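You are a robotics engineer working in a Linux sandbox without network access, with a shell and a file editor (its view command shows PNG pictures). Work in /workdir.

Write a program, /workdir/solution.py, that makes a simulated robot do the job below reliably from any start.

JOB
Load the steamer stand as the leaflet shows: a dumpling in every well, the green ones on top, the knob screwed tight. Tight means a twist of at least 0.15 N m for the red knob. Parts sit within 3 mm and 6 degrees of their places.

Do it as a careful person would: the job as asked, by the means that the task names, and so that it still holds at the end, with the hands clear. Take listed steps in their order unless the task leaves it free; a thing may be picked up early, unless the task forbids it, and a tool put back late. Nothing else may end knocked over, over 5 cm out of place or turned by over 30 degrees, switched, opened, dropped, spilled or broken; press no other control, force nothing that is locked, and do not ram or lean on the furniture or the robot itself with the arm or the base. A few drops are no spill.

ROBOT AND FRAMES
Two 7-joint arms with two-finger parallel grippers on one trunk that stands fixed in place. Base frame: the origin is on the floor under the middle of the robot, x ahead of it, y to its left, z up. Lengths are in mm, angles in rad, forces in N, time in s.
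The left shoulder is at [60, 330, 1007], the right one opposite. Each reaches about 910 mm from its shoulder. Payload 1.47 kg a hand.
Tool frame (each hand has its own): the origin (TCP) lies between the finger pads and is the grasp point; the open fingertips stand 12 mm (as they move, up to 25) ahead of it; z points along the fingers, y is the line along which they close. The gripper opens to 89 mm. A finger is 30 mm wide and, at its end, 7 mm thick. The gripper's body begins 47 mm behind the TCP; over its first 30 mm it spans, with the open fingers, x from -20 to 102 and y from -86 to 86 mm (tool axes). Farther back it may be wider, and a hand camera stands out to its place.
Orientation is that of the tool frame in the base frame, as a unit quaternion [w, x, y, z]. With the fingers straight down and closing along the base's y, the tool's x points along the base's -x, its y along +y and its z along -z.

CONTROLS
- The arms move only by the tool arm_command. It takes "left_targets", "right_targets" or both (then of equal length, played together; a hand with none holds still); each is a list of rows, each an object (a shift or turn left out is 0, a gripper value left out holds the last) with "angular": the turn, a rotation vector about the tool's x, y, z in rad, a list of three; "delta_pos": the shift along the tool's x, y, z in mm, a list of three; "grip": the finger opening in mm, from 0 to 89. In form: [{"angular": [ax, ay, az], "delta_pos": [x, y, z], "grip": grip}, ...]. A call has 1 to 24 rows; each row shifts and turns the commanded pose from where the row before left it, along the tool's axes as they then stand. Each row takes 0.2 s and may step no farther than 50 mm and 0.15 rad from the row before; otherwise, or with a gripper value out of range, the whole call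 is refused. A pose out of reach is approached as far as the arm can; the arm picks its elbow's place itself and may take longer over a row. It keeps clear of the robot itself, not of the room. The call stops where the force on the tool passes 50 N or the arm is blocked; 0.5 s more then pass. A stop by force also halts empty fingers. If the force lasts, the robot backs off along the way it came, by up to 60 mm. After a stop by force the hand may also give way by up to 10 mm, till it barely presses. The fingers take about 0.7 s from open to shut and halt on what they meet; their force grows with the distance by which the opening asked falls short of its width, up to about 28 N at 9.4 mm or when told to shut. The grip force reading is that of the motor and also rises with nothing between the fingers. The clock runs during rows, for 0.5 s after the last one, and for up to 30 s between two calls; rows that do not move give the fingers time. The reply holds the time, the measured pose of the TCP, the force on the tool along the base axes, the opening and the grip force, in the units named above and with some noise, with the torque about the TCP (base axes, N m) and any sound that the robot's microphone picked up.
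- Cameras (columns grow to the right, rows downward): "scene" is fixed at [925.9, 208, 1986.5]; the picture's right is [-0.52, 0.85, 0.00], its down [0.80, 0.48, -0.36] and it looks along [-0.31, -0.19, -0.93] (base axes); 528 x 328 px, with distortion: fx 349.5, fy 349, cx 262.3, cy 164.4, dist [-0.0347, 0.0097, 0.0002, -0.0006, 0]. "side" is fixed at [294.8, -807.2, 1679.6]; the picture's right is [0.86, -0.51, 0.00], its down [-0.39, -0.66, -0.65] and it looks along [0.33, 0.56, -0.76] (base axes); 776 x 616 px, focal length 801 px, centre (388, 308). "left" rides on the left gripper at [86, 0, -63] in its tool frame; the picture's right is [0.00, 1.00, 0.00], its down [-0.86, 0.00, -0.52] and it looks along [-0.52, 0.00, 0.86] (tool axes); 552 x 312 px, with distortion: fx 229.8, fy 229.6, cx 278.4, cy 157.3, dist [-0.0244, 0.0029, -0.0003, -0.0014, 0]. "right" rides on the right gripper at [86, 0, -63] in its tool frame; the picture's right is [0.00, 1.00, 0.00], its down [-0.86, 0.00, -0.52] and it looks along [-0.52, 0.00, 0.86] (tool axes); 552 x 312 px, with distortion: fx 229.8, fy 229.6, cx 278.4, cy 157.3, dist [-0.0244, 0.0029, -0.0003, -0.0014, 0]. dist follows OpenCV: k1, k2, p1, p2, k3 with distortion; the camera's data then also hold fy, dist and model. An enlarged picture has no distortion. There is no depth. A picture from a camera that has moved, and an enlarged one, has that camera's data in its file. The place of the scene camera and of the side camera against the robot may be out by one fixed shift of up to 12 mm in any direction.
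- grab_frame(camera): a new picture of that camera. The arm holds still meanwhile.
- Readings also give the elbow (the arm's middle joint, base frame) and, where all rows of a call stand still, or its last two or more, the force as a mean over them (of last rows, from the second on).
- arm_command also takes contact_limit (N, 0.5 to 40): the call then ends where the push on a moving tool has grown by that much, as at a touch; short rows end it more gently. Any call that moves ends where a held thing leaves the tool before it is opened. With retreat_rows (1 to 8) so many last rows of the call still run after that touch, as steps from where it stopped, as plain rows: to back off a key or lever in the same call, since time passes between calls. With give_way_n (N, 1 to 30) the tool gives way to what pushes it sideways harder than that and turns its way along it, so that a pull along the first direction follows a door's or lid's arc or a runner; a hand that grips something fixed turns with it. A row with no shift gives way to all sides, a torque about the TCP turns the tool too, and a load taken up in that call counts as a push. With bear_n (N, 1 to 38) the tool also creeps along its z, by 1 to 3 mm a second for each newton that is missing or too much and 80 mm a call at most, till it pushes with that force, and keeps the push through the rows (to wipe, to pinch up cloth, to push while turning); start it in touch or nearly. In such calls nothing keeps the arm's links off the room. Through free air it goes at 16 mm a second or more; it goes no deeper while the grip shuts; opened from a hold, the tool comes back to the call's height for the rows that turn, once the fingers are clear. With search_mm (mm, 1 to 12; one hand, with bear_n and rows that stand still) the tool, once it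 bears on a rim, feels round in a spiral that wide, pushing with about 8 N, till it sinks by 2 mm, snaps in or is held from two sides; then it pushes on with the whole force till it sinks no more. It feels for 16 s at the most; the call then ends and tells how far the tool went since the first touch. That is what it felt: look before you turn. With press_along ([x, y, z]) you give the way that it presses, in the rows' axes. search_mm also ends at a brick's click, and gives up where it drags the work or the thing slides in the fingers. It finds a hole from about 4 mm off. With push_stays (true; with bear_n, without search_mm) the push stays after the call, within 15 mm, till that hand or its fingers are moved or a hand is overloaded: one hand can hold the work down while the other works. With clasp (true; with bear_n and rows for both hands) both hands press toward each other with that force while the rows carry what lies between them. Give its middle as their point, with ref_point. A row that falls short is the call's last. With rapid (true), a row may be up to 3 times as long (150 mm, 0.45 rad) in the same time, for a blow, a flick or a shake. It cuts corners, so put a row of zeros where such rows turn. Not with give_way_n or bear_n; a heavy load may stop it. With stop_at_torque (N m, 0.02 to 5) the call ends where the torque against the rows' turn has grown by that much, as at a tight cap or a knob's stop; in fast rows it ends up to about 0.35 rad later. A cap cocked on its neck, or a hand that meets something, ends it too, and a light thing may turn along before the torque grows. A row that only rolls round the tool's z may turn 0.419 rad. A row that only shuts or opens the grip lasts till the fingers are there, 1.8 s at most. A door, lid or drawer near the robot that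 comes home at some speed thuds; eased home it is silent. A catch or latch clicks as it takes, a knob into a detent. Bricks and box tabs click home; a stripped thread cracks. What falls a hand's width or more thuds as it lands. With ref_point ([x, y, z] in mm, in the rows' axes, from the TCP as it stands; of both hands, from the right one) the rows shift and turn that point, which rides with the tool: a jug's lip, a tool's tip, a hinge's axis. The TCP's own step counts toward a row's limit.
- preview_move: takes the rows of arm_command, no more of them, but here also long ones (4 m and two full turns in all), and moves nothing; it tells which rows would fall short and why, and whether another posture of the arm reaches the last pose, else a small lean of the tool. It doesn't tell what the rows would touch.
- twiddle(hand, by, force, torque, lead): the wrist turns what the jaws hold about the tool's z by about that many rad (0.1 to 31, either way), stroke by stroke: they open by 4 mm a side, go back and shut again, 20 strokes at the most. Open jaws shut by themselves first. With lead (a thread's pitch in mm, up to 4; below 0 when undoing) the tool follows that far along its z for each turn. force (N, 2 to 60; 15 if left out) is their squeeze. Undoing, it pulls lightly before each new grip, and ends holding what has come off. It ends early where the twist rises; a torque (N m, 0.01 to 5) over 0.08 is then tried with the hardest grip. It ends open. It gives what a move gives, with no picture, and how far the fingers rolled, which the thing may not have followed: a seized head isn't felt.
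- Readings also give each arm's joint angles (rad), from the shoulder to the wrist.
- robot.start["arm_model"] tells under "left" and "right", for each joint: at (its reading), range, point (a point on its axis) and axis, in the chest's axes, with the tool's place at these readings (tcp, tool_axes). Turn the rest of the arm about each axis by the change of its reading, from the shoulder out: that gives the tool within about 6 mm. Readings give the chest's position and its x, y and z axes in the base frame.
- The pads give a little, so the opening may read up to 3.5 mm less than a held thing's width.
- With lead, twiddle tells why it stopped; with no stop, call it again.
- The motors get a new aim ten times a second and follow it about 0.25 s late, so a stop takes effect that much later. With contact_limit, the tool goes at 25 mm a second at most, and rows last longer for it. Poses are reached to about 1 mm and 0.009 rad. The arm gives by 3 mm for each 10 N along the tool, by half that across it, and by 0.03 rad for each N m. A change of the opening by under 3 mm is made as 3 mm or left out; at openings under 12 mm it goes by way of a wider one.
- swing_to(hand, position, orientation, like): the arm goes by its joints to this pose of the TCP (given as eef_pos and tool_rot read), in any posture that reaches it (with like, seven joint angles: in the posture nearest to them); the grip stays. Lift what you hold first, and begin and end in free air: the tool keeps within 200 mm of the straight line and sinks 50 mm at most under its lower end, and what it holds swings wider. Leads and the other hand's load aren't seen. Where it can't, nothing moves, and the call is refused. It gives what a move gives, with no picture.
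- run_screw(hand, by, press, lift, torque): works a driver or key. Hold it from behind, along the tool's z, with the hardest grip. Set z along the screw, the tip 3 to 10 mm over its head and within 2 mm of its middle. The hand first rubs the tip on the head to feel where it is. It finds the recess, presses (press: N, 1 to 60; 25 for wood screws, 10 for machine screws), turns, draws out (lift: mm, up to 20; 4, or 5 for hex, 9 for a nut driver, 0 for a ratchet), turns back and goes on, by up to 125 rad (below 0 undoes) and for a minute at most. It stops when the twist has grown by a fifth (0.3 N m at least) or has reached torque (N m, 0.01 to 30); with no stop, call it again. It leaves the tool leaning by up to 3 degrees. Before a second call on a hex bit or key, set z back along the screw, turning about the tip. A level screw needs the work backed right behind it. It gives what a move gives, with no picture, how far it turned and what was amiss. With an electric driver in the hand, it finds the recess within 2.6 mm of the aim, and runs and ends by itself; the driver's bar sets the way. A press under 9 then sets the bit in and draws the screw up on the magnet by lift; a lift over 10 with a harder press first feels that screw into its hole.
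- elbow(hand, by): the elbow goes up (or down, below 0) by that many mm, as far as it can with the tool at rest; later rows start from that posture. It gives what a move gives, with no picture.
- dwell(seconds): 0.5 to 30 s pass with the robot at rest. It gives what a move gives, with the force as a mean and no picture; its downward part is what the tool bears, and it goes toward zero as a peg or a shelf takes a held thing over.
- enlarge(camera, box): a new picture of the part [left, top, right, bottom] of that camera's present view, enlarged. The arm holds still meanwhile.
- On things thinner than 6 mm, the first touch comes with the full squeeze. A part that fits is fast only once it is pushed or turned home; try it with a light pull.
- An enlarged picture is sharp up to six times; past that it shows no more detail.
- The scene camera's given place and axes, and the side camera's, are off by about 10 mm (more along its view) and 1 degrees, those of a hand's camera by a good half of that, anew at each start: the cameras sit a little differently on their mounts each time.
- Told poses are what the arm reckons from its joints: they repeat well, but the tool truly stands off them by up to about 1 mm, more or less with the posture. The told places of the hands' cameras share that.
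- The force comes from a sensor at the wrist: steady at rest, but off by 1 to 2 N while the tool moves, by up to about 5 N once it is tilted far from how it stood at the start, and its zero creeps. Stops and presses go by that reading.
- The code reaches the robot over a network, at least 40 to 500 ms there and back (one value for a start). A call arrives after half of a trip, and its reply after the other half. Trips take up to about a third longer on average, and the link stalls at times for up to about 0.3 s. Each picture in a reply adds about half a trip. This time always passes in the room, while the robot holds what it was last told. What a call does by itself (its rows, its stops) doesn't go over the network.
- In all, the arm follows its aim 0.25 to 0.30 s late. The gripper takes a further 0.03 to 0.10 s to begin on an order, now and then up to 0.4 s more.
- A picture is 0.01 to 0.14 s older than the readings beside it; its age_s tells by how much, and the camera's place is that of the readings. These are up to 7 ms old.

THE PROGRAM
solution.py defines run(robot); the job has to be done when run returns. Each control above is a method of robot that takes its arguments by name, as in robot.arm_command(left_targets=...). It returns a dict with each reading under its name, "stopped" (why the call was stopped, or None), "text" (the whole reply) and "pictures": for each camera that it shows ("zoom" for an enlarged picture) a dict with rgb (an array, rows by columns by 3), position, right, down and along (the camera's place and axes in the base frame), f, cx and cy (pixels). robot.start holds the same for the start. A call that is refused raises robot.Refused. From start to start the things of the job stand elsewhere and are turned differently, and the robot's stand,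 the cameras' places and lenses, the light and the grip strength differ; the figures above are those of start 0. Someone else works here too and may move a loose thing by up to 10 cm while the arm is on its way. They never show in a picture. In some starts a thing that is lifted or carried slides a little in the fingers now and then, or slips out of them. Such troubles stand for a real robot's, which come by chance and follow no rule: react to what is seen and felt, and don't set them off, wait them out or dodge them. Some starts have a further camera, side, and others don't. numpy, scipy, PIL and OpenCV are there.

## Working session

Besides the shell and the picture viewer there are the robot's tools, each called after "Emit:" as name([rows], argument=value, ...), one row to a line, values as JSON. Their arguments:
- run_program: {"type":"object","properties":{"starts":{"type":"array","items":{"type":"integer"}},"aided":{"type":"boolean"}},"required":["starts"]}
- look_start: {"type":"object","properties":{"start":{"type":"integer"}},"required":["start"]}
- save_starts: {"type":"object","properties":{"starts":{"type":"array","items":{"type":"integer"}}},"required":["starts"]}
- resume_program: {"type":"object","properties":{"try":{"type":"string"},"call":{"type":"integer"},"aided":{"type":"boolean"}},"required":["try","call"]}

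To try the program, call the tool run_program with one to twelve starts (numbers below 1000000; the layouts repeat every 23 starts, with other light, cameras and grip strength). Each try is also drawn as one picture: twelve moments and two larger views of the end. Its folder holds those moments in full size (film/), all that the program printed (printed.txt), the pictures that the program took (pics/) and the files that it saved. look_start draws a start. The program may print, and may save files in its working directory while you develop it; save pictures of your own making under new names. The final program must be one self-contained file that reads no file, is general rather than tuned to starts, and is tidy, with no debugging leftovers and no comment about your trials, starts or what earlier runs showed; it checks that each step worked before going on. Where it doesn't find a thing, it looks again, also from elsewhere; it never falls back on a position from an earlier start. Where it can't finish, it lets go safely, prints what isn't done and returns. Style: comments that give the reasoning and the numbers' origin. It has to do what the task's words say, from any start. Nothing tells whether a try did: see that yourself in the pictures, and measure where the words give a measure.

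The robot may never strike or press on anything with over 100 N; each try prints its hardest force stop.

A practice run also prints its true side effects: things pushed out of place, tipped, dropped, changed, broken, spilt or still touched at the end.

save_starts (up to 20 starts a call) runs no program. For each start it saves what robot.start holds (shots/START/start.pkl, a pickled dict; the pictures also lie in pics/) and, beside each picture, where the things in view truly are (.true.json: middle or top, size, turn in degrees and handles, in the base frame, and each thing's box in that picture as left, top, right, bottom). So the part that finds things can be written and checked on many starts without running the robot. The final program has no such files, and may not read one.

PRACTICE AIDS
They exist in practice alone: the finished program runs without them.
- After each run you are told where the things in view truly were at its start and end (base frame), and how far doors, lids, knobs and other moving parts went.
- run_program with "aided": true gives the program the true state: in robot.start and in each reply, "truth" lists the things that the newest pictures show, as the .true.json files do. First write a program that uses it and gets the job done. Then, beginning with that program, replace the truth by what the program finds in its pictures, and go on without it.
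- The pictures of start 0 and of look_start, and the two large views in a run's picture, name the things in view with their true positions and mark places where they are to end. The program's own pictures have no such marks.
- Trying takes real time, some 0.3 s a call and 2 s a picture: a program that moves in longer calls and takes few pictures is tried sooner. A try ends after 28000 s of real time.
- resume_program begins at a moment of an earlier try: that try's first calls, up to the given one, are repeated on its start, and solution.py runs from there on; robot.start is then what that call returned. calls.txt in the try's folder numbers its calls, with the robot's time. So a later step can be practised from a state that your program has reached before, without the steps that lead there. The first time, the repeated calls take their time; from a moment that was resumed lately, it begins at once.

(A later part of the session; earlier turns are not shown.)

```bash
cd /workdir && cat src/a_basics.py src/b_arm.py
```

```text
"""Load the steamer stand as the leaflet shows and screw its knob tight.

Leaflet: short spacer, plate, 4 wheat dumplings, long spacer, plate, 4 wheat dumplings, long spacer,
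plate, 4 green dumplings, short spacer, knob.  The tiers stand well above well.

Everything is found with the two hand cameras.  Lengths are in mm and in the base frame unless a name
or a comment says otherwise.
"""
import math
from contextlib import suppress
from dataclasses import dataclass, replace
from functools import cached_property
from itertools import islice, product

import cv2
import numpy as np
from scipy import ndimage
from scipy.optimize import least_squares
from scipy.spatial import cKDTree
from scipy.spatial.transform import Rotation
import pickle, time, traceback  #DBG
np.set_printoptions(precision=2, suppress=True, linewidth=200)  #DBG
LOG = []  #DBG
def dbg(*a, **k):  #DBG
    with open('dbg.txt' if 'solution' in str(globals().get('__file__', 'solution')) and __name__ != 'sol' else '/dev/stdout', 'a') as f: print(*a, **k, file=f)  #DBG

# ----------------------------------------------------------------------------------------------
# Sizes, measured by triangulation in enlarged hand-camera pictures
# ----------------------------------------------------------------------------------------------
CLOTH_Z = 759.0        # the table's top
BOARD_Z = 769.0        # the long wooden board on it
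ROD_TOP = BOARD_Z + 169.0      # the stand's rod, threaded at the top
HUB = 7.5              # a plate's thickness at its hub, where it lies between two spacers

UP = np.array([0.0, 0.0, 1.0])
DOWN = np.diag([-1.0, 1.0, -1.0])            # fingers straight down, camera towards -x


class Failure(Exception):
    """The job cannot be carried on."""


class Trouble(Exception):
    """A step went wrong in a way that a fresh look and another attempt may mend."""


class Lost(Trouble):
    """Something is not where it was last seen."""


class Stuck(Trouble):
    """A joint has come to its end."""


class Halted(Exception):
    """The arm stopped as for a slip, but the part is still in the fingers."""


class Slipped(Lost):
    """A part has left the fingers."""


def turn(axis, degrees):
    """Rotation matrix (or a stack of them) about an axis."""
    return Rotation.from_rotvec(np.multiply.outer(np.radians(degrees), np.asarray(axis, float))).as_matrix()


def unit(v):
    v = np.asarray(v, float)
    return v / np.maximum(np.linalg.norm(v, axis=-1, keepdims=True), 1e-9)


def heading(degrees):
    a = np.radians(degrees)
    return np.stack([np.cos(a), np.sin(a), np.zeros_like(a)], -1)


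def bearing(v):
    return np.degrees(np.arctan2(v[..., 1], v[..., 0]))


def wrap(degrees, period=360.0):
    return (degrees + period / 2) % period - period / 2


def tilt_of(axis):
    return np.degrees(np.arccos(np.clip(np.asarray(axis)[..., 2], -1, 1)))


def swing(axis):
    """The shortest rotation that takes the vertical to this axis."""
    axis = np.asarray(axis, float)
    pivot = unit(np.cross(UP, axis) + [1e-7, 0, 0])
    return Rotation.from_rotvec(pivot * np.radians(tilt_of(axis))[..., None]).as_matrix()


def attitude(yaw, pitch=0.0):
    """Tool orientation.  The camera stands towards yaw + 180; with pitch > 0 its side goes down."""
    return turn(UP, yaw) @ DOWN @ turn((0, -1, 0), pitch)


def apply(R, v):
    """R @ v for stacks of matrices and vectors."""
    return (R @ np.asarray(v, float)[..., None])[..., 0]


def ring(radius, count, start=0.0):
    return radius * heading(start + np.arange(count) * 360.0 / count)


# ----------------------------------------------------------------------------------------------
# The gripper's shape (tool frame) and the arms' motion
# ----------------------------------------------------------------------------------------------
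def fingertip(gap):
    """Tool z of the fingertips: they swing on 55 mm links, from 25 at the most to 12 when wide open."""
    return math.sqrt(55.0 ** 2 - (gap / 2 - 9.3) ** 2) - 30.0


def finger_boxes(gap):
    """Both fingers with their links, as rows of x, y and z limits."""
    y, z = gap / 2, fingertip(gap)
    one = [(-16, 16, y, y + 6.5, z - 41, z),           # pad and blade
           (-9, 9, y + 6.5, y + 14, z - 50, z - 8),    # backing
           (-14, 14, y, y + 19, z - 70, z - 39),       # knuckle
           (-8, 8, y, y + 35, -80, z - 50),            # outer link
           (-8, 8, y, y + 52, -85, z - 60)]
    return np.array(one + [(a, b, -d, -c, e, f) for a, b, c, d, e, f in one], float)


def corners(boxes):
    return np.stack([boxes[..., [i, 2 + j, 4 + k]] for i in (0, 1) for j in (0, 1) for k in (0, 1)], -2)


BODY_BOXES = np.array([(-23, 23, -53, 53, -77, -47), (-31, 31, -53, 53, -110, -77),
                       (-39, 39, -55, 50, -200, -110), (-48, 48, -48, 48, -300, -190),
                       (-57, -33, -19, 19, -125, -82),                                   # counterweight
                       (76, 104, -22, 22, -100, -63), (90, 114, -22, 22, -102, -75),     # camera
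                       (38, 80, -9, 9, -132, -95)], float)                               # its bracket


def hand_boxes(gap):
    return np.concatenate([finger_boxes(gap), BODY_BOXES])


class Arm:
    """One arm.  Rows shift the commanded pose, so that pose is tracked here in p and R."""

    # From arm_model: joint 6 lies 247 mm behind the TCP and 76 mm aside, at most 649 mm from the shoulder.
    WRIST_BACK, WRIST_ASIDE, STRETCH = 247.0, 76.0, 649.0

    def __init__(self, robot, name):
        self.robot, self.name = robot, name
        self.side = 1 if name == "left" else -1
        self.shoulder = np.array(robot.start["chest position"]) + robot.start["arm_model"][name]["point"][0]
        self.read(robot.start)
        self.p, self.R = self.at, self.at_R
        self.rest = np.array([560.0, self.side * 600, 1030])      # above everything, where the other arm never comes
        self.opening = 89.0
        self.held = None       # the part in the fingers, in the tool frame
        self.jaws = None       # the openings that go with it
        self.way_out = None    # while it works among things, the place to which it can safely draw back
        self.camera = Camera(self)

    def read(self, reply):
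        get = lambda key: reply[f"{self.name}_{key}"]
        w, x, y, z = get("tool_rot")
        self.at, self.at_R = np.array(get("eef_pos"), float), Rotation.from_quat([x, y, z, w]).as_matrix()
        self.force, self.torque = np.array(get("wrist_force"), float), np.array(get("ft_torque"), float)
        self.gap, self.squeeze = get("finger_gap"), get("grasp_force")
        self.joints, self.elbow = np.array(get("joint angles")), np.array(get("elbow"))
        self.clock = reply["clock"]  #DBG
        if reply.get("truth"): LOG.append(('truth', reply["truth"]))  #DBG
        return reply

    # ---- what the arm can do ----
    def wrist(self, p, R):
        """Joint 6's place with the arm at its longest, for one pose or a stack of them."""
        z = R[..., 2]
        foot = p - self.WRIST_BACK * z
        to_shoulder = self.shoulder - foot
        return foot + self.WRIST_ASIDE * unit(to_shoulder - (to_shoulder * z).sum(-1, keepdims=True) * z)

    def slack(self, p, R):
        """How much of the arm's length is left over."""
        return self.STRETCH - np.linalg.norm(self.wrist(p, R) - self.shoulder, axis=-1)

    def tucked(self, p, R, spare=3):
        """These places, drawn in towards the shoulder where they are out of reach."""
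        for _ in range(3):
            p = p + unit((self.shoulder - p) * [1, 1, 0]) * np.maximum(spare - self.slack(p, R), 0)[..., None]
        return p

    def clear_of_trunk(self, wrist):
        return (wrist[..., 0] > 230) & (np.linalg.norm(wrist - self.shoulder, axis=-1) > 270)

    def twist(self, p, R):
        """The tool's roll in degrees, 0..360.  Joint 7 ends at 0 and 360, where the camera faces the shoulder."""
        level = np.swapaxes(swing(-R[..., 2]), -1, -2) @ R
        return (bearing(-level[..., 0]) - bearing(p - self.shoulder)) % 360

    def roll_room(self, p, R):
        """Degrees left before joint 7's end, reckoned both from above and along the tool."""
        to_shoulder = apply(np.swapaxes(R, -1, -2), self.shoulder - p)
        return np.minimum(abs(wrap(self.twist(p, R))), abs(bearing(to_shoulder)))

    def present_twist(self):
        """The commanded twist, on the side of joint 7's end where the joint really is."""
        by_joint = 180 + self.side * math.degrees(self.joints[6])
        return by_joint + wrap(self.twist(self.p, self.R) - by_joint)

    def sweep(self, start, twist, p, R):
        """Poses from start (a pose with this twist) to p, R, rolling the way round that joint 7 allows."""
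        p0, R0 = start
        lean0, lean1 = (Rotation.from_matrix(swing(-r[:, 2])).as_rotvec() for r in (R0, R))
        roll = self.twist(p, R) - twist
        count = math.ceil(max(np.linalg.norm(p - p0) / 22, abs(roll) / 4, np.linalg.norm(lean1 - lean0) / 0.07, 1))
        t = np.arange(1, count + 1) / count
        ps = p0 + np.outer(t, p - p0)
        yaws = twist + roll * t + bearing(ps - self.shoulder)
        return ps, Rotation.from_rotvec(lean0 + np.outer(t, lean1 - lean0)).as_matrix() @ attitude(yaws)

    # ---- moving ----
    def send(self, rows, **options):
        """Play rows, 24 to a call.  True if they ended at a touch that was asked for."""
        for i in range(0, len(rows), 24):
            reply = self.read(self.robot.arm_command(**{self.name + "_targets": rows[i:i + 24]}, **options))
            if reply["stopped"] or "out of reach" in reply["text"]:
                dbg('   !!', self.name, str(reply["stopped"])[:110], [l[:150] for l in reply["text"].split('\n') if 'out of reach' in l], self.at, self.force)  #DBG
                self.p, self.R = self.at, self.at_R
                if "as much as was asked" in str(reply["stopped"]):
                    return True
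                if "left the tool" not in str(reply["stopped"]):
                    raise Trouble(reply["stopped"]) if reply["stopped"] else Stuck("a pose was out of reach")
                # Fingers that rebound from their aim set this stop off as well.
                if self.held and not self.grips():
                    self.held = None
                    raise Slipped("a part slipped out of the fingers")
                if any("delta_pos" in row for row in rows):
                    raise Halted
        return False

    def follow(self, ps, Rs, step=49.0, rest=0, grip=None, **options):
        """Run through these poses in rows of at most `step` mm and 0.149 rad, then `rest` still rows."""
        ps, Rs = np.array([self.p, *ps]), Rotation.from_matrix([self.R, *Rs])
        turns = (Rs[:-1].inv() * Rs[1:]).as_rotvec()
        cost = np.maximum(np.linalg.norm(np.diff(ps, axis=0), axis=1) / step, np.linalg.norm(turns, axis=1) / 0.149)
        along = np.r_[0, np.cumsum(cost + 1e-9)]
        rows = []
        for t in np.linspace(0, along[-1], math.ceil(along[-1]) + 1)[1:]:
            i = min(np.searchsorted(along, t), len(cost)) - 1
            part = (t - along[i]) / (along[i + 1] - along[i])
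            p, R = ps[i] + part * (ps[i + 1] - ps[i]), (Rs[i] * Rotation.from_rotvec(part * turns[i])).as_matrix()
            rows.append({"delta_pos": (self.R.T @ (p - self.p)).tolist(),
                         "angular": Rotation.from_matrix(self.R.T @ R).as_rotvec().tolist()})
            self.p, self.R = p, R
        if grip is not None:
            rows[0]["grip"] = self.opening = float(grip)
        try:
            return self.send(rows + [{}] * rest, **options)
        except Halted:       # go on from the stretch on which the hand stands
            away = np.linalg.norm(ps - self.p, axis=1)
            i = 1 + np.argmin(away[:-1] + away[1:] - np.linalg.norm(np.diff(ps, axis=0), axis=1))
            return self.follow(ps[i:], Rs[i:].as_matrix(), step, rest, **options)

    def line(self, p, R=None, **options):
        return self.follow([p], [self.R if R is None else R], **options)

    def settle(self):
        """In some postures the arm stays 3 or 4 mm short of its aim.  Its readings show that, so make it up."""
        dbg('   settle', self.at - self.p, end=' ')  #DBG
        for _ in range(2):
            if np.linalg.norm(self.at - self.p) > 0.7:
                aim, self.p = self.p, self.at
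                self.line(aim, rest=1)
                dbg(self.at - self.p, end=' ')  #DBG
        dbg()  #DBG

    def creep(self, p, step=2.5, limit=3.5):
        """Feel the way to p; False if something is in the way.  The moving sensor errs by up to 2 N,
        so a touch counts only if it comes again at the same place."""
        way, touched = unit(p - self.p), None
        while self.line(p, step=step, contact_limit=limit):
            if touched is not None and (self.at - touched) @ way < 2:
                return False
            touched = self.at
            self.line(touched - 3 * way)
        return True

    def fly(self, p, R):
        """Straight to a pose, or as near to it as the arm reaches; for heights where nothing stands."""
        ps, Rs = self.sweep((self.p, self.R), self.present_twist(), self.tucked(p, R), R)
        self.follow(self.tucked(ps, Rs), Rs, rest=2)
        self.lift_elbow()

    def lift_elbow(self):
        """The elbow drifts sideways as the hand moves about, which in time winds joint 1 up to its end."""
        if 0.4 < abs(self.joints[2]) < 2.7:
            self.read(self.robot.elbow(hand=self.name, by=150))

    @property
    def parked(self):
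        return np.linalg.norm(self.p - self.rest) < 5

    @property
    def flipped(self):
        """Whether the shoulder or the wrist has turned over, or a joint is near the end of its range."""
        return abs(self.joints[[0, 2, 4]]).max() > 1.9 or self.joints[5] < 0 or abs(self.joints[6]) > 3

    def retire(self):
        """From a safe height to the resting place, and into the posture that arm_model gives for it."""
        try:
            if not self.parked:
                self.fly(self.rest, attitude(180))
        except Stuck:      # a swing may sink by 50 mm and turn the hand over
            with suppress(Stuck):
                self.line(self.tucked(np.r_[self.p[:2], 1120], self.R))
        if abs(self.joints[2]) > 0.4 or self.flipped or not self.parked:
            self.read(self.robot.swing_to(hand=self.name, position=self.rest.tolist(), orientation=[0, 1, 0, 0],
                                          like=[-0.5, 0.27, 0, 1.53, 0, 1.34, -0.5]))
            self.p, self.R = self.at, self.at_R

    def grip(self, opening):
        self.opening = float(opening)
        self.send([{"grip": self.opening}])

    def see_held(self):
        """How the part sits in the fingers now (it may have slid, and a plate droops); None if it isn't seen."""
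        kind, guess = self.held.kind, self.held.carried(self.at, self.at_R)
        if kind is PLATE:
            view = self.camera.shoot([0, 60, 300, 312] if self.held.centre[1] < 0 else [252, 60, 552, 312])
            fit = fit_vents([view], guess, (5, 3, 8, 8, 8), 16)
            found = fit.match >= 8
        else:
            view = self.camera.shoot_at(guess.centre, max(kind.radius, kind.height / 2) + 10)
            squash = 1 - self.gap / (2 * kind.radius) if kind in DUMPLINGS else 0
            guess.frame = (np.eye(3) - squash * np.outer(self.at_R[:, 1], self.at_R[:, 1])) @ guess.frame
            fit = fit_outline([view], guess, (3, 0.4, 3, 6), axes=self.at_R)
            fit.frame = swing(unit(fit.axis))
            found = fit.match > 0.4
        held = fit.seen_from(self.at, self.at_R)
        dbg('  held', held.centre, 'moved', held.centre - self.held.centre, 'turn', np.degrees(np.cross(self.held.axis, held.axis)), round(fit.match, 2), self.gap, off(fit)); LOG.append(('fit', 'held', [view.n], pack(fit), true(fit)))  #DBG
        return held if found else None

    def grips(self):
        """Whether the fingers, once at rest, are closed on the part that they should hold."""
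        for _ in range(8):       # on a soft thing they may bounce for a few seconds
            gap, squeeze = self.gap, self.squeeze
            self.read(self.robot.dwell(seconds=0.5))
            if abs(self.gap - gap) < 0.5 and abs(self.squeeze - squeeze) < 1:
                break
        if abs(self.gap - self.jaws.width) > 4:
            return False
        # Empty fingers read up to 0.5 N, and at times a dumpling reads no more.
        return squeeze + self.squeeze > 2 or self.see_held() is not None

    def boxes(self, gap):
        """The hand at this gap, with what it holds."""
        if self.held is None:
            return hand_boxes(gap)
        shell = self.held.place(self.held.kind.shell)
        return np.vstack([hand_boxes(gap), np.c_[shell.min(0), shell.max(0)].ravel()])
```

```bash
cd /workdir && tail -30 runs/036_start21/dbg.txt | cut -c1-420; echo ------; grep -n "knob" runs/036_start96/dbg.txt | head -20 | cut -c1-300
```

```text
   !! left stopped in row 7 (left hand): the force on the tool changed by as much as was asked; the commanded pose now li [] [677.9  40.  973.1] [0.1 0.5 0.7]
  enter [0. 0.] True [ 0.02  0.52 -5.8 ] [0.1 0.5 0.7] [ 0.3 -0.2]
  knob on [ 0.1  -0.39 -3.95] [0.1 0.5 0.7]
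   settle [-0.1  -0.89 -0.5 ] [1.3  0.51 0.9 ] [-1.1  -0.09  0.  ] 
  twiddle None [ 1.5   1.31 -5.35] 47.2 ['clock: 1712.0', 'fingers rolled: 17.279', 'strokes: 7']
   settle [ 0.4  -0.19 -0.25] 
  twiddle None [  6.6    3.71 -12.25] 47.2 ['clock: 1776.3', 'fingers rolled: 15.533', 'strokes: 6']
   settle [-0.5   0.01 -0.55] [0.2  0.01 0.25] 
  twiddle the twist at the wrist rose to the torque asked for [ 6.2   2.31 -9.05] 46.8 ['clock: 1814.8', 'fingers rolled: 4.939', 'strokes: 4', 'stopped: the twist at the wrist rose to the torque asked for']
  seated [ 0.28 -0.07 -8.8 ] 0.23 tilt 0.0 yaw 43.7 <[-6.02 -4.23 26.7 ] 0 171.0>
  seated [-0.17  0.87  6.4 ] 0.26 tilt 0.0 yaw 43.7 <[-6.46 -3.29 41.9 ] 0 171.0>
!!! Step 20: the knob is not on the rod.
survey [685.52  44.11 775.  ] 26 [('wheat', []), ('green', []), ('short', []), ('long ', []), ('knob', [0.45]), ('plate', [])]
     poses 0.2 [(0.42, 88, 40, 913.8), (0.34, 30, -94, 907.6), (0.33, 114, 55, 905.2), (0.28, 110, 164, 916.3)]
  inspect knob [692.16  50.11 929.27] tilt 88 40 match 0.42 0.66 <[ 7.16  6.11 26.27] 0 171.0>
20 knob left [692.  50. 929.] tilt 88 pitch -52 [ 5.   0.  24.7] ('aside', array([570., -55., 784.]), 0) mark -6.7 clock 1961.6 plan 15.5
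  hover [ -7.88 -13.04   0.04] 0.22 <[-0.72 -6.92 26.31] 0 171.0>
!!! Step 20: a knob is not where it was.
survey [685.61  43.94 775.  ] 26 [('wheat', [0.57]), ('green', []), ('short', []), ('long ', []), ('knob', [0.59]), ('plate', [])]
     poses 0.23 [(0.33, 99, -68, 911.0), (0.3, 106, -75, 905.4), (0.27, 151, -40, 905.8), (0.26, 69, -141, 907.2)]
  inspect knob [688.39  34.6  928.43] tilt 99 -68 match 0.33 0.68 <[ 3.39 -9.4  25.43] 0 171.0>
!!! Step 20: a knob is not where it was.
survey [685.61  44.31 775.  ] 26 [('wheat', [0.55, 0.55]), ('green', []), ('short', [0.09]), ('long ', []), ('knob', []), ('plate', [])]
!!! Step 20: no knob is to be seen.
survey [685.62  43.94 775.  ] 26 [('wheat', [0.46, 0.55]), ('green', []), ('short', []), ('long ', []), ('knob', []), ('plate', [])]
!!! Step 20: no knob is to be seen.
survey [685.72  44.23 775.  ] 26 [('wheat', [0.59, 0.57]), ('green', []), ('short', []), ('long ', []), ('knob', [0.28]), ('plate', [])]
     poses 0.29 [(0.32, 109, -83, 906.0), (0.35, 32, -101, 907.5), (0.25, 91, 162, 906.3), (0.33, 33, 102, 908.8)]
  inspect knob [683.75  35.94 925.47] tilt 32 -101 match 0.35 0.66 <[-1.25 -8.06 22.47] 0 171.0>
!!! Step 20: a knob is not where it was.
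------
3:survey [679.68  39.96 775.  ] 20 [('wheat', [0.99, 0.99, 0.92, 0.92, 0.87, 0.81, 0.78, 0.77, 0.35, 0.21]), ('green', [1.0, 0.93, 0.78, 0.76]), ('short', [0.94, 0.94]), ('long ', [0.92, 0.8]), ('knob', [0.93]), ('plate', [66.0, 92.0, 77.0])]
150:survey [680.32  41.13 775.  ] 26 [('wheat', [0.59, 0.62, 0.26]), ('green', [1.0, 0.76, 0.95, 0.78]), ('short', [0.94, 0.65]), ('long ', [0.8]), ('knob', [0.93]), ('plate', [77.0])]
157:survey [680.23  40.93 775.  ] 26 [('wheat', [0.59, 0.31, 0.32]), ('green', [1.0, 0.95, 0.78, 0.76]), ('short', [0.94, 0.65]), ('long ', [0.8]), ('knob', [0.93]), ('plate', [77.0])]
164:survey [680.36  41.01 775.  ] 26 [('wheat', [0.34, 0.2]), ('green', [1.0, 0.78, 0.79, 0.76]), ('short', [0.94]), ('long ', [0.8]), ('knob', [0.93]), ('plate', [77.0])]
184:survey [680.2   40.56 775.  ] 20 [('wheat', [1.0, 0.11]), ('green', [0.99, 1.0, 0.95, 0.76]), ('short', [0.94, 0.56]), ('long ', [0.8]), ('knob', [0.93]), ('plate', [77.0])]
199:survey [680.21  40.68 775.  ] 20 [('wheat', [0.8, 0.32, 0.44, 0.31, 0.2]), ('green', [0.99, 1.0, 0.94, 0.75]), ('short', [0.94]), ('long ', [0.8]), ('knob', [0.93]), ('plate', [77.0])]
299:20 knob right [750. -70. 784.] tilt 0 pitch -10 [ 0.   0.  24.7] ('aside', array([570., -55., 784.]), 0) mark -1.8 clock 1726.0 plan 0.9
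306:  inspect knob [570.62 -55.02 784.  ] tilt 0 0 match 0.96 0.87 
307:20 knob left [571. -55. 784.] tilt 0 pitch 0 [ 0.   0.  24.7] ('final', np.float64(943.0), 2) mark -2.8 clock 1511.8 plan 13.9
318:  knob on [ 0.13 -0.51 -3.19] [1.6 0.6 1.9]
327:!!! Step 20: the knob is not on the rod.
328:survey [686.68  42.41 775.  ] 26 [('wheat', [0.33, 0.2]), ('green', [0.86, 0.76]), ('short', []), ('long ', []), ('knob', []), ('plate', [])]
329:!!! Step 20: no knob is to be seen.
330:survey [686.71  42.89 775.  ] 26 [('wheat', [0.32, 0.2, 0.27]), ('green', [0.86, 0.76]), ('short', []), ('long ', []), ('knob', []), ('plate', [])]
331:!!! Step 20: no knob is to be seen.
332:survey [686.43  42.41 775.  ] 26 [('wheat', [0.32]), ('green', [0.86, 0.93, 0.76]), ('short', []), ('long ', []), ('knob', [0.45]), ('plate', [])]
334:  inspect knob [688.24  30.22 938.26] tilt 75 117 match 0.42 0.71 <[  3.24 -11.78  24.26] 0 151.0>
335:20 knob left [688.  30. 938.] tilt 75 pitch 10 [-5.   0.  24.7] ('aside', array([570., -55., 784.]), 0) mark -1.2 clock 2292.8 plan 15.4
```

```bash
cd /workdir && sed -n 305,327p runs/036_start96/dbg.txt | cut -c1-300; echo; for d in runs/035_* runs/036_*; do echo $d; grep -h "twiddle\|knob on" $d/dbg.txt | cut -c1-150 | sed 's/the twist at the wrist rose to the torque asked for/TIGHT/g'; done
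```

```text
  lowered [-0.14  0.91  0.23] [ 0.3 -0.1  0.3]
  inspect knob [570.62 -55.02 784.  ] tilt 0 0 match 0.96 0.87 
20 knob left [571. -55. 784.] tilt 0 pitch 0 [ 0.   0.  24.7] ('final', np.float64(943.0), 2) mark -2.8 clock 1511.8 plan 13.9
  hover [0.36 0.21 0.01] 0.97 
   settle [ 0.62 -0.69  1.42] [ 0.02 -0.69  0.02] 
  grip 31.7 27.7 err [ 0.12 -0.09 -0.08]
  rim [ 0.08 -0.87  0.06] 0.74 <[ 0.19 -0.71 -0.44] 0 -180.0>
  rod [-0.11  0.62  0.  ] 0.98 [679.08  39.91 932.  ]
  held [-0.22 -0.04 25.41] moved [-0.19 -0.04 -0.69] turn [ 0.46  0.75 -0.  ] 0.95 31.7 
   settle [-0.45  0.17 -0.34] 
   !! left stopped in row 9 (left hand): the force on the tool changed by as much as was asked; the commanded pose now li [] [678.1  39.6 973.7] [3.6 0.2 0.2]
   !! left stopped in row 7 (left hand): the force on the tool changed by as much as was asked; the commanded pose now li [] [678.2  39.6 973.7] [1.6 0.6 1.9]
  enter [0. 0.] True [-0.15  0.27 -5.04] [1.6 0.6 1.9] [ 0.9 -0.7]
  knob on [ 0.13 -0.51 -3.19] [1.6 0.6 1.9]
   settle [-0.07 -0.51 -0.1 ] 
  twiddle None [ 1.83  3.09 -3.79] 46.9 ['clock: 1873.1', 'fingers rolled: 17.453', 'strokes: 7']
   settle [ 0.33 -0.31 -0.09] 
  twiddle None [  6.83   3.79 -11.19] 47.2 ['clock: 1937.3', 'fingers rolled: 15.708', 'strokes: 6']
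   settle [-0.27  0.59 -0.09] 
  twiddle the twist at the wrist rose to the torque asked for [ 5.83  2.79 -8.49] 47.2 ['clock: 1973.5', 'fingers rolled: 4.52', 'strokes: 4', 'stopped: the twist at the wrist rose to the torque asked for']
  seated [ 0.2   0.2  -2.86] 0.19 tilt 0.0 yaw 45.2 <[-5.73 -1.89 21.64] 0 151.0>
  seated [ 0.85 -0.92  6.04] 0.22 tilt 0.0 yaw 45.2 <[-5.08 -3.01 30.54] 0 151.0>
!!! Step 20: the knob is not on the rod.

runs/035_start100
runs/035_start101
  knob on [-0.65  0.36 -3.42] [ 0.9 -0.8  1.2]
  twiddle None [-0.45  0.16 -5.42] 46.8 ['clock: 1407.2', 'fingers rolled: 17.628', 'strokes: 7']
  twiddle None [ -0.45   0.26 -13.62] 46.0 ['clock: 1471.6', 'fingers rolled: 15.708', 'strokes: 6']
  twiddle TIGHT [ -0.35  -0.14 -10.42] 47.2 ['clock: 1510.1', 'fingers rolled: 4.014', 'strokes: 4', 'st
runs/035_start102
  knob on [-0.79 -0.01 -3.28] [0.5 0.  0.8]
  twiddle None [-0.09 -0.01 -6.98] 46.6 ['clock: 1358.5', 'fingers rolled: 19.024', 'strokes: 7']
  twiddle None [  1.31   0.19 -12.48] 45.9 ['clock: 1423.7', 'fingers rolled: 15.708', 'strokes: 6']
  twiddle TIGHT [  1.11   0.29 -11.08] 45.9 ['clock: 1452.3', 'fingers rolled: 2.304', 'strokes: 3', 'st
runs/035_start104
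  knob on [-0.19  0.09 -4.13] [ 0.4 -0.2  0.1]
  twiddle None [-0.09 -0.01 -7.13] 46.9 ['clock: 1368.7', 'fingers rolled: 20.071', 'strokes: 7']
  twiddle None [ -0.09   0.09 -13.43] 47.3 ['clock: 1432.7', 'fingers rolled: 15.708', 'strokes: 6']
  twiddle TIGHT [ -0.29  -0.11 -10.13] 46.9 ['clock: 1458.1', 'fingers rolled: 1.885', 'strokes: 3', 'st
runs/035_start106
  knob on [ 0.59 -0.13 -3.71] [-0.3 -0.3 -0.1]
  twiddle None [-0.41  0.47 -7.11] 47.2 ['clock: 1143.3', 'fingers rolled: 19.199', 'strokes: 7']
  twiddle None [ -1.31   0.37 -13.51] 47.2 ['clock: 1207.7', 'fingers rolled: 15.708', 'strokes: 6']
  twiddle TIGHT [ -1.01  -0.43 -10.31] 46.0 ['clock: 1234.0', 'fingers rolled: 2.321', 'strokes: 3', 'st
runs/035_start107
  knob on [-0.09 -0.44 -3.43] [-0.2 -0.1 -0.2]
  twiddle None [-0.39 -0.64 -6.93] 47.3 ['clock: 1146.8', 'fingers rolled: 20.071', 'strokes: 7']
  twiddle None [ -0.49  -0.44 -12.33] 46.3 ['clock: 1209.8', 'fingers rolled: 15.533', 'strokes: 6']
  twiddle TIGHT [ -0.29  -0.14 -10.73] 47.3 ['clock: 1237.2', 'fingers rolled: 1.885', 'strokes: 3', 'st
runs/035_start108
  knob on [ 0.01  0.04 -3.44] [-0.2  0.3  1.4]
  twiddle None [-0.59 -0.16 -7.44] 47.3 ['clock: 1146.1', 'fingers rolled: 20.246', 'strokes: 7']
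  twiddle None [ -0.39   0.24 -14.04] 47.3 ['clock: 1208.6', 'fingers rolled: 15.533', 'strokes: 6']
  twiddle TIGHT [ -0.69   0.74 -10.74] 47.3 ['clock: 1235.8', 'fingers rolled: 1.902', 'strokes: 3', 'st
runs/035_start110
runs/035_start113
  knob on [-0.11 -0.2  -4.19] [ 0.3 -0.2  0.5]
  twiddle None [ 2.69  2.4  -3.39] 46.5 ['clock: 1599.0', 'fingers rolled: 17.628', 'strokes: 7']
  twiddle None [  4.09   2.2  -13.99] 47.1 ['clock: 1667.0', 'fingers rolled: 15.708', 'strokes: 6']
  twiddle TIGHT [ 3.39  1.9  -8.59] 46.7 ['clock: 1705.0', 'fingers rolled: 4.049', 'strokes: 4', 'stopp
runs/035_start93
  knob on [-0.32 -0.17 -3.94] [ 0.5 -2.   0.5]
  twiddle None [-0.42 -0.37 -7.94] 47.3 ['clock: 1346.5', 'fingers rolled: 19.024', 'strokes: 7']
  twiddle None [ -0.72  -0.17 -12.34] 47.3 ['clock: 1409.9', 'fingers rolled: 15.708', 'strokes: 6']
  twiddle TIGHT [ -0.02  -0.27 -10.24] 46.0 ['clock: 1435.0', 'fingers rolled: 2.339', 'strokes: 3', 'st
runs/036_start10
  knob on [-0.95 -0.48 -2.82] [-0.9  1.5  1. ]
  twiddle None [-0.95 -0.08 -5.52] 46.0 ['clock: 1203.8', 'fingers rolled: 19.373', 'strokes: 7']
  twiddle None [ -0.45   0.32 -11.72] 46.0 ['clock: 1265.8', 'fingers rolled: 15.533', 'strokes: 6']
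  twiddle TIGHT [ -0.35  -0.28 -10.22] 46.7 ['clock: 1291.1', 'fingers rolled: 2.321', 'strokes: 3', 'st
runs/036_start100
  knob on [-0.71  0.82 -4.28] [-0.9  0.2  0.7]
  twiddle None [ 0.39 -0.18 -8.28] 47.3 ['clock: 1229.3', 'fingers rolled: 20.595', 'strokes: 7']
  twiddle None [  1.29  -0.98 -11.28] 47.3 ['clock: 1293.7', 'fingers rolled: 15.533', 'strokes: 6']
  twiddle TIGHT [  0.99  -0.88 -11.18] 46.9 ['clock: 1321.1', 'fingers rolled: 1.885', 'strokes: 3', 'st
runs/036_start110
  knob on [-0.52 -0.76 -4.7 ] [ 1.7  0.6 -0.3]
  twiddle None [-0.12 -0.06 -4.8 ] 46.9 ['clock: 1703.0', 'fingers rolled: 17.279', 'strokes: 7']
  twiddle None [  0.28   0.14 -10.  ] 47.3 ['clock: 1770.0', 'fingers rolled: 15.708', 'strokes: 6']
  twiddle TIGHT [-0.22  0.44 -9.3 ] 46.9 ['clock: 1805.8', 'fingers rolled: 4.503', 'strokes: 4', 'stopp
runs/036_start19
  knob on [ 1.07  0.4  -4.19] [ 0.7 -0.5 -0.2]
  twiddle None [-0.03 -0.5  -6.59] 46.8 ['clock: 1981.5', 'fingers rolled: 19.548', 'strokes: 7']
  twiddle None [ -1.53   0.3  -10.69] 47.2 ['clock: 2048.4', 'fingers rolled: 15.533', 'strokes: 6']
  twiddle TIGHT [ -0.13   0.7  -10.39] 47.2 ['clock: 2074.4', 'fingers rolled: 2.286', 'strokes: 3', 'st
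runs/036_start2
  knob on [ 0.85  0.23 -3.78] [-0.3  0.   0.6]
  twiddle None [-0.35 -0.67 -6.08] 47.2 ['clock: 1261.5', 'fingers rolled: 19.548', 'strokes: 7']
  twiddle None [  0.15  -0.47 -10.58] 47.2 ['clock: 1325.9', 'fingers rolled: 15.708', 'strokes: 6']
  twiddle TIGHT [-0.45 -0.67 -9.68] 47.2 ['clock: 1353.6', 'fingers rolled: 2.304', 'strokes: 3', 'stopp
runs/036_start21
  knob on [ 0.1  -0.39 -3.95] [0.1 0.5 0.7]
  twiddle None [ 1.5   1.31 -5.35] 47.2 ['clock: 1712.0', 'fingers rolled: 17.279', 'strokes: 7']
  twiddle None [  6.6    3.71 -12.25] 47.2 ['clock: 1776.3', 'fingers rolled: 15.533', 'strokes: 6']
  twiddle TIGHT [ 6.2   2.31 -9.05] 46.8 ['clock: 1814.8', 'fingers rolled: 4.939', 'strokes: 4', 'stopp
runs/036_start6
  knob on [-0.43 -0.29 -2.71] [ 0.9  0.2 -0.5]
  twiddle None [-0.53 -1.09 -4.01] 46.0 ['clock: 1492.3', 'fingers rolled: 19.024', 'strokes: 7']
  twiddle None [  1.17   0.31 -11.71] 46.0 ['clock: 1558.8', 'fingers rolled: 15.708', 'strokes: 6']
  twiddle TIGHT [-0.33 -0.69 -9.91] 46.9 ['clock: 1585.2', 'fingers rolled: 2.286', 'strokes: 3', 'stopp
runs/036_start7
  knob on [-0.1  -0.36 -3.18] [ 0.7 -0.1 -0.2]
  twiddle None [ 0.1   0.14 -5.88] 46.9 ['clock: 1687.0', 'fingers rolled: 17.279', 'strokes: 7']
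  twiddle None [  1.2   -0.16 -12.18] 47.2 ['clock: 1751.2', 'fingers rolled: 15.708', 'strokes: 6']
  twiddle TIGHT [  0.1    1.14 -10.28] 46.9 ['clock: 1787.7', 'fingers rolled: 4.939', 'strokes: 4', 'st
runs/036_start9
  knob on [-0.16  0.37 -3.74] [ 0.3 -0.3  0.9]
  twiddle None [ 0.04 -0.73 -6.44] 47.3 ['clock: 2045.0', 'fingers rolled: 16.581', 'strokes: 6']
  twiddle None [  0.54   0.57 -12.54] 47.3 ['clock: 2111.7', 'fingers rolled: 15.708', 'strokes: 6']
  twiddle TIGHT [ -0.06  -0.03 -10.54] 47.3 ['clock: 2151.9', 'fingers rolled: 5.376', 'strokes: 4', 'st
runs/036_start96
  knob on [ 0.13 -0.51 -3.19] [1.6 0.6 1.9]
  twiddle None [ 1.83  3.09 -3.79] 46.9 ['clock: 1873.1', 'fingers rolled: 17.453', 'strokes: 7']
  twiddle None [  6.83   3.79 -11.19] 47.2 ['clock: 1937.3', 'fingers rolled: 15.708', 'strokes: 6']
  twiddle TIGHT [ 5.83  2.79 -8.49] 47.2 ['clock: 1973.5', 'fingers rolled: 4.52', 'strokes: 4', 'stoppe
```

```bash
cd /workdir && cat src/f_plan.py
```

```text
# ----------------------------------------------------------------------------------------------
# Choosing how to hold a part and how to get there
# ----------------------------------------------------------------------------------------------
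@dataclass
class Grip:
    top: float          # height above the part's foot up to which its sides are parallel enough to hold
    bites: tuple        # how far below that the fingertips may reach
    waist: float        # the height at which it is widest
    width: float        # the gap that reads while it is held
    closed: float       # the opening to ask for
    opening: float      # the opening that passes it


# A dumpling dents from 7 N on; an opening of 34 mm squeezes it with about 2 N.
GRIPS = {**dict.fromkeys(DUMPLINGS, Grip(16, (8, 6), 12.5, 34.8, 34, 46)),
         SHORT: Grip(22, (12, 9, 6), 11, 19, 0, 28), LONG: Grip(38, (15, 10, 6), 19, 19, 0, 28),
         KNOB: Grip(28.5, (12, 8), 23, 30.5, 0, 40), PLATE: Grip(17, (12,), 17, 6, 0, 14)}
ROOMY = 6.0        # clearance beyond which more is no better: three times the error of eye and arm together
CLEARANCES = (4, 2, 0.5, -1.5)      # what is settled for, in turn; the hand's model is 1.5 mm oversize
BACK = 70.0        # how far short of its goal the hand halts to look
LOW = 45.0         # how high parts are carried: just over the tallest one, since what falls from high up rolls far


@dataclass(eq=False)
class Hold:
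    """A way to hold a part: the fingers close across its axis and lean by `pitch` against it."""
    pitch: float
    height: float       # where the fingertips cross the axis, above the part's centre
    spot: tuple         # that place in the tool frame
    cost: float
    grip: Grip
    endwise: bool = False       # the fingers close along its axis instead

    def poses(self, centres, frames):
        R = frames @ attitude(0, self.pitch) @ turn(UP, 90 * self.endwise)
        return centres + self.height * frames[..., 2] - R @ self.spot, R


def holds_for(kind):
    """The holds worth trying, the plainest and firmest first."""
    grip = GRIPS[kind]
    tip = fingertip(grip.width)
    if kind is PLATE:       # by the rim, on either side of the hand
        return [Hold(0, grip.top - grip.bites[0] - kind.height / 2, (0, side * 72, tip), 0, grip) for side in (1, -1)]
    holds = []
    for pitch in (0, 10, -10, 20, -20, 28, -28, 34, -36, 40, -44, -52, -60):
        for bite in grip.bites:
            for x in (0, 5, -5, 10, -10):
                # The pad touches along the axis, from the fingertip to the part's top or the pad's side.
                length = min(bite, (14 - x * np.sign(pitch)) / max(abs(math.sin(math.radians(pitch))), 0.01))
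                if length >= 5:
                    cost = abs(pitch) / 25 + (x / 10) ** 2 + 2 * (1 - length / grip.bites[0])
                    holds.append(Hold(pitch, grip.top - bite - kind.height / 2, (x, 0, tip), cost, grip))
    if kind is KNOB:        # far up the fingers, for a rod at the end of the arm's reach
        holds += [Hold(0, grip.top - bite - kind.height / 2, (0, 0, tip), bite / 40, grip) for bite in (18, 24)]
    # A part that has fallen over can also be taken round its waist, from any side, to be turned.
    for pitch in (side * angle for angle in (50, 60, 71, 90, 105, 120, 135, 159, 180) for side in (1, -1)):
        for depth, x in (7, 0), (4, 0), (5, 7), (5, -7):
            cost = 2.5 + (7 - depth) / 4 + abs(x) / 14
            holds.append(Hold(pitch, grip.waist - kind.height / 2, (x, 0, tip - depth), cost, grip))
            if kind in SPACERS and x * pitch > 0 and abs(pitch) < 140:      # or by one end, if the other is hemmed in
                holds.append(Hold(pitch, kind.height / 2 - 5, (x, 0, tip - depth), 4, grip))
    if kind not in DUMPLINGS:       # or between its ends, if something lies close along its side
        ends = replace(grip, width=kind.height - 1, opening=kind.height + 6)
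        for x, depth, lean in product((0, 8, -8, 13, -13), (5, 2), (0, 5, -5)):
            cost = 5 + abs(x) / 14 - depth / 5 + abs(lean) / 10
            holds.append(Hold(90 + lean, 0, (x, 0, fingertip(ends.width) - depth), cost, ends, True))
    return sorted(holds, key=lambda hold: hold.cost)


HOLDS = {kind: holds_for(kind) for kind in GRIPS}


def within(columns, low, high):
    return ((columns > low) & (columns < high)).all(-2)


class Room:
    """Answers how much room an arm has in given poses."""

    def __init__(self, table, things):
        self.table = table
        self.points = np.concatenate([table.furniture, table.rim] + [t.place(t.kind.shell) for t in things])
        self.columns = np.ascontiguousarray(self.points.T, np.float32)

    def clearance(self, arm, ps, Rs, boxes, enough=ROOMY):
        """For each pose, the least distance from these boxes to anything, up to `enough`."""
        tips = ps[:, None] + corners(boxes).reshape(-1, 3) @ np.swapaxes(Rs, 1, 2)
        # Heights are known better than outlines, so the table may come 3 mm closer.
        least = np.minimum((tips[..., 2] - self.table.floor(tips, 3)).min(1) + 3, enough)
        low, high = (boxes[:, k::2].T[..., None].astype(np.float32) for k in (0, 1))
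        for start in range(0, len(ps), 24):
            part = slice(start, start + 24)
            span = tips[part].reshape(-1, 3).T[..., None]
            points = self.columns[:, within(self.columns, span.min(1) - enough, span.max(1) + enough)]
            local = np.swapaxes(Rs[part], 1, 2).astype(np.float32) @ (points - ps[part, :, None].astype(np.float32))
            pose, index = np.nonzero(within(local, low.min(1) - enough, high.max(1) + enough))
            local = np.ascontiguousarray(local[pose, :, index].T)[:, None]
            out = np.maximum(low - local, local - high)
            distance = np.sqrt(np.square(np.maximum(out, 0)).sum(0)) + np.minimum(out.max(0), 0)
            np.minimum.at(least, start + pose, distance.min(0))
        # The wrist and the forearm that rises from it, as two balls.
        wrist = arm.wrist(ps, Rs)
        for centre in wrist, wrist + 110 * unit(unit((arm.shoulder - wrist) * [1, 1, 0]) + 0.6 * UP):
            least = np.minimum(least, self.tall.query(centre, distance_upper_bound=100)[0] - 68)
        return least

    @cached_property
    def tall(self):
        return cKDTree(self.points[self.points[:, 2] > BOARD_Z + 50])

    def hidden(self, thing, eye):
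        """The share of a thing that other things hide from an eye."""
        sight = unit(thing.centre - eye)
        offsets = self.points - thing.centre
        offsets = offsets[(offsets @ sight < -5) & (self.points[:, 2] > BOARD_Z)]
        across = (offsets - np.outer(offsets @ sight, sight)) @ swing(sight)[:, :2]
        cells = np.floor(across[np.linalg.norm(across, axis=1) < 22] / 8)
        return min(len(np.unique(cells, axis=0)) / 24, 1)

    def rate(self, arm, ps, Rs, gap, ways, length, least):
        """Marks for working poses that are reached by a straight move of this length; -inf if unfit."""
        slack = np.minimum(arm.slack(ps, Rs), arm.slack(ps - length * ways, Rs))
        roll, wrist = arm.roll_room(ps, Rs), arm.wrist(ps, Rs)
        fit = (slack > 4) & (roll > 25) & (Rs[:, 2, 2] < -0.4) & arm.clear_of_trunk(wrist)
        room = np.full(len(ps), ROOMY)
        for back in np.r_[0, np.arange(12, length, 24), length]:
            if fit.any():
                room[fit] = np.minimum(room[fit], self.clearance(arm, (ps - back * ways)[fit], Rs[fit], hand_boxes(gap)))
                fit &= room >= least
        return np.where(fit, room - ROOMY + np.minimum(slack / 40 - 1, 0) + np.minimum(roll / 70 - 1, 0), -np.inf)

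    def route(self, arm, p, R, boxes):
        """Three legs to a pose (up, across and down), as low as leaves 12 mm of room on the way."""
        ends = self.clearance(arm, np.array([arm.p, p]), np.array([arm.R, R]), boxes, 12)
        best = (-np.inf, None)
        for level in np.arange(max(arm.p[2], p[2]), 1130, 25):
            for lean in 0, 1:      # straight up and down, or else along the fingers
                over = [q + (level - q[2]) * (r[:, 2] / r[2, 2] if lean else UP) for q, r in ((arm.p, arm.R), (p, R))]
                over = [arm.tucked(q, r) for q, r in zip(over, (arm.R, R))]
                ps, Rs = arm.sweep((over[0], arm.R), arm.present_twist(), over[1], R)
                legs = [(np.linspace(arm.p, over[0], 8), np.array([arm.R] * 8)), (arm.tucked(ps, Rs), Rs),
                        (np.linspace(over[1], p, 8), np.array([R] * 8))]
                # Close by either end, the room that is there has to do.
                gone = [np.linalg.norm(ps - q, axis=1) for q in (arm.p, p)]
                needs = [min(ends[0], 5) - 1, np.minimum(np.minimum(*(e - 1 + d / 4 for e, d in zip(ends, gone))), 12),
                         min(ends[1], 5) - 1]
                spare = min((self.clearance(arm, *leg, boxes, 12) - need).min() for leg, need in zip(legs, needs))
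                if spare >= 0:
                    return legs
                best = max(best, (spare, legs), key=lambda pair: pair[0])
        if best[0] < -8:
            raise Trouble("no free way for the hand")
        return best[1]

    def gate(self, arm, p, R, boxes):
        """The place from which to go level to a pose beside the rod, so that the way there is lowest."""
        def summit(q):
            try:
                return self.route(arm, q, R, boxes)[1][0][0, 2]
            except Trouble:
                return np.inf

        needs = np.minimum(self.clearance(arm, p[None], R[None], boxes, 10) - 1 + np.linspace(0, 100, 11) / 8, 10)
        gates = [q for q in p + ring(100, 18) if arm.slack(q, R) > 8 and arm.clear_of_trunk(arm.wrist(q, R))
                 and (self.clearance(arm, np.linspace(p, q, 11), np.array([R] * 11), boxes, 10) >= needs).all()]
        return min([p] + sorted(gates, key=lambda q: np.linalg.norm(q - arm.p))[:6], key=summit)

    def kept_low(self, arm, legs, boxes):
        """These legs, no higher anywhere than they need be."""
        ps, Rs = (np.concatenate(column) for column in zip(*legs))
        hanging = -(Rs[:, 2] @ corners(boxes).reshape(-1, 3).T).min(1)
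        limit = np.maximum(min(ps[0, 2], ps[-1, 2]), BOARD_Z + LOW + hanging)
        need = 12 + arm.held.kind.radius / 4        # the part may have slid or drooped
        z, free = ps[:, 2].copy(), np.pad(np.ones(len(ps) - 2, bool), 1)
        while (free := free & (z > limit)).any():
            lower = np.maximum(z - 15, limit)
            free[free] = self.clearance(arm, np.c_[ps[:, :2], lower][free], Rs[free], boxes, need) >= need
            z[free] = lower[free]
        # One climb and one descent, two poses early and late since rows cut corners.
        z = np.minimum(np.maximum.accumulate(z), np.maximum.accumulate(z[::-1])[::-1])
        ps[:, 2] = np.minimum(ps[:, 2], ndimage.maximum_filter1d(z, 5))
        ends = np.cumsum([len(leg[0]) for leg in legs[:-1]])
        return list(zip(np.split(ps, ends), np.split(Rs, ends)))


class Goals:
    """Poses in which a part may be let go: every place with every frame.  The hand comes down by `rise`."""

    def __init__(self, places, frames, rise, final):
        rows = [(place + UP * lift, frame, cost + more) for place, cost in places for frame, lift, more in frames]
        self.centres, self.frames, self.costs = map(np.array, zip(*rows))
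        self.rise, self.final = rise, final

    def rate(self, arm, hold, room, least):
        ps, Rs = hold.poses(self.centres, self.frames)
        ways = np.tile(-UP, (len(ps), 1))
        return ps, Rs, room.rate(arm, ps, Rs, hold.grip.opening, ways, self.rise, least) - self.costs


@dataclass(eq=False)
class Plan:
    arm: Arm
    thing: Thing
    hold: Hold
    pick: tuple         # the tool's pose at the part
    way: np.ndarray     # the direction in which it gets there
    goal: Thing         # the part as it is to be let go
    R: np.ndarray       # the tool's orientation there
    final: bool         # whether that is on the stand
    mark: float


def plan_move(arm, thing, room, goals, least, rng):
    """The best way for an arm to take a part to one of the goals with `least` mm of room, or None."""
    grasps = thing.frame @ turn(UP, np.arange(45, 360, 90) if thing.kind is PLATE else np.arange(0, 360, 15))
    if thing.kind is not PLATE and tilt_of(thing.axis) > 10:       # so that some grasps close exactly level
        grasps = turn(UP, bearing(thing.axis)) @ turn((0, 1, 0), tilt_of(thing.axis)) @ turn(UP, np.arange(0, 360, 15))
    if thing.kind in SPACERS:                                       # either end may go up
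        grasps = np.concatenate([grasps, grasps @ turn((1, 0, 0), 180)])
    best = None
    for hold in HOLDS[thing.kind]:
        if best and best.mark > -hold.cost - goals.costs.min() - 0.4:
            break
        if goals.final and thing.kind is KNOB and (hold.pitch or hold.spot[0]):     # it has to turn about the tool's z
            continue
        ps, Rs = hold.poses(thing.centre, grasps)
        ways = np.concatenate([np.tile(-UP, (len(ps), 1)), Rs[:, :, 2]])
        ps, Rs = np.concatenate([ps, ps]), np.concatenate([Rs, Rs])
        picks = room.rate(arm, ps, Rs, hold.grip.opening, ways, BACK, least)
        picks += (0.1 + thing.misses) * (rng.random(len(ps)) - 1) - 0.2 * (1 + ways[:, 2] > 0.01)
        if picks.max() == -np.inf or best and best.mark > picks.max() - hold.cost - goals.costs.min():
            continue
        qs, Qs, places = goals.rate(arm, hold, room, max(least, 2))
        # Among equals, the pair with the least turn of the wrist between them.
        marks = picks[:, None] + places - abs(arm.twist(ps, Rs)[:, None] - arm.twist(qs, Qs)) / 600 - hold.cost
        i, j = np.unravel_index(marks.argmax(), marks.shape)
        if marks[i, j] > (best.mark if best else -np.inf):
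            goal = Thing(thing.kind, goals.centres[j], goals.frames[j])
            best = Plan(arm, thing, hold, (ps[i], Rs[i]), ways[i], goal, Qs[j], goals.final, marks[i, j])
    return best


def redirect(plan, room, goals):
    """The plan with another goal for the part in the hand, or None."""
    _, Qs, marks = goals.rate(plan.arm, plan.hold, room, 2)
    j = marks.argmax()
    goal = Thing(plan.thing.kind, goals.centres[j], goals.frames[j])
    return replace(plan, goal=goal, R=Qs[j], final=goals.final) if marks[j] > -np.inf else None
```

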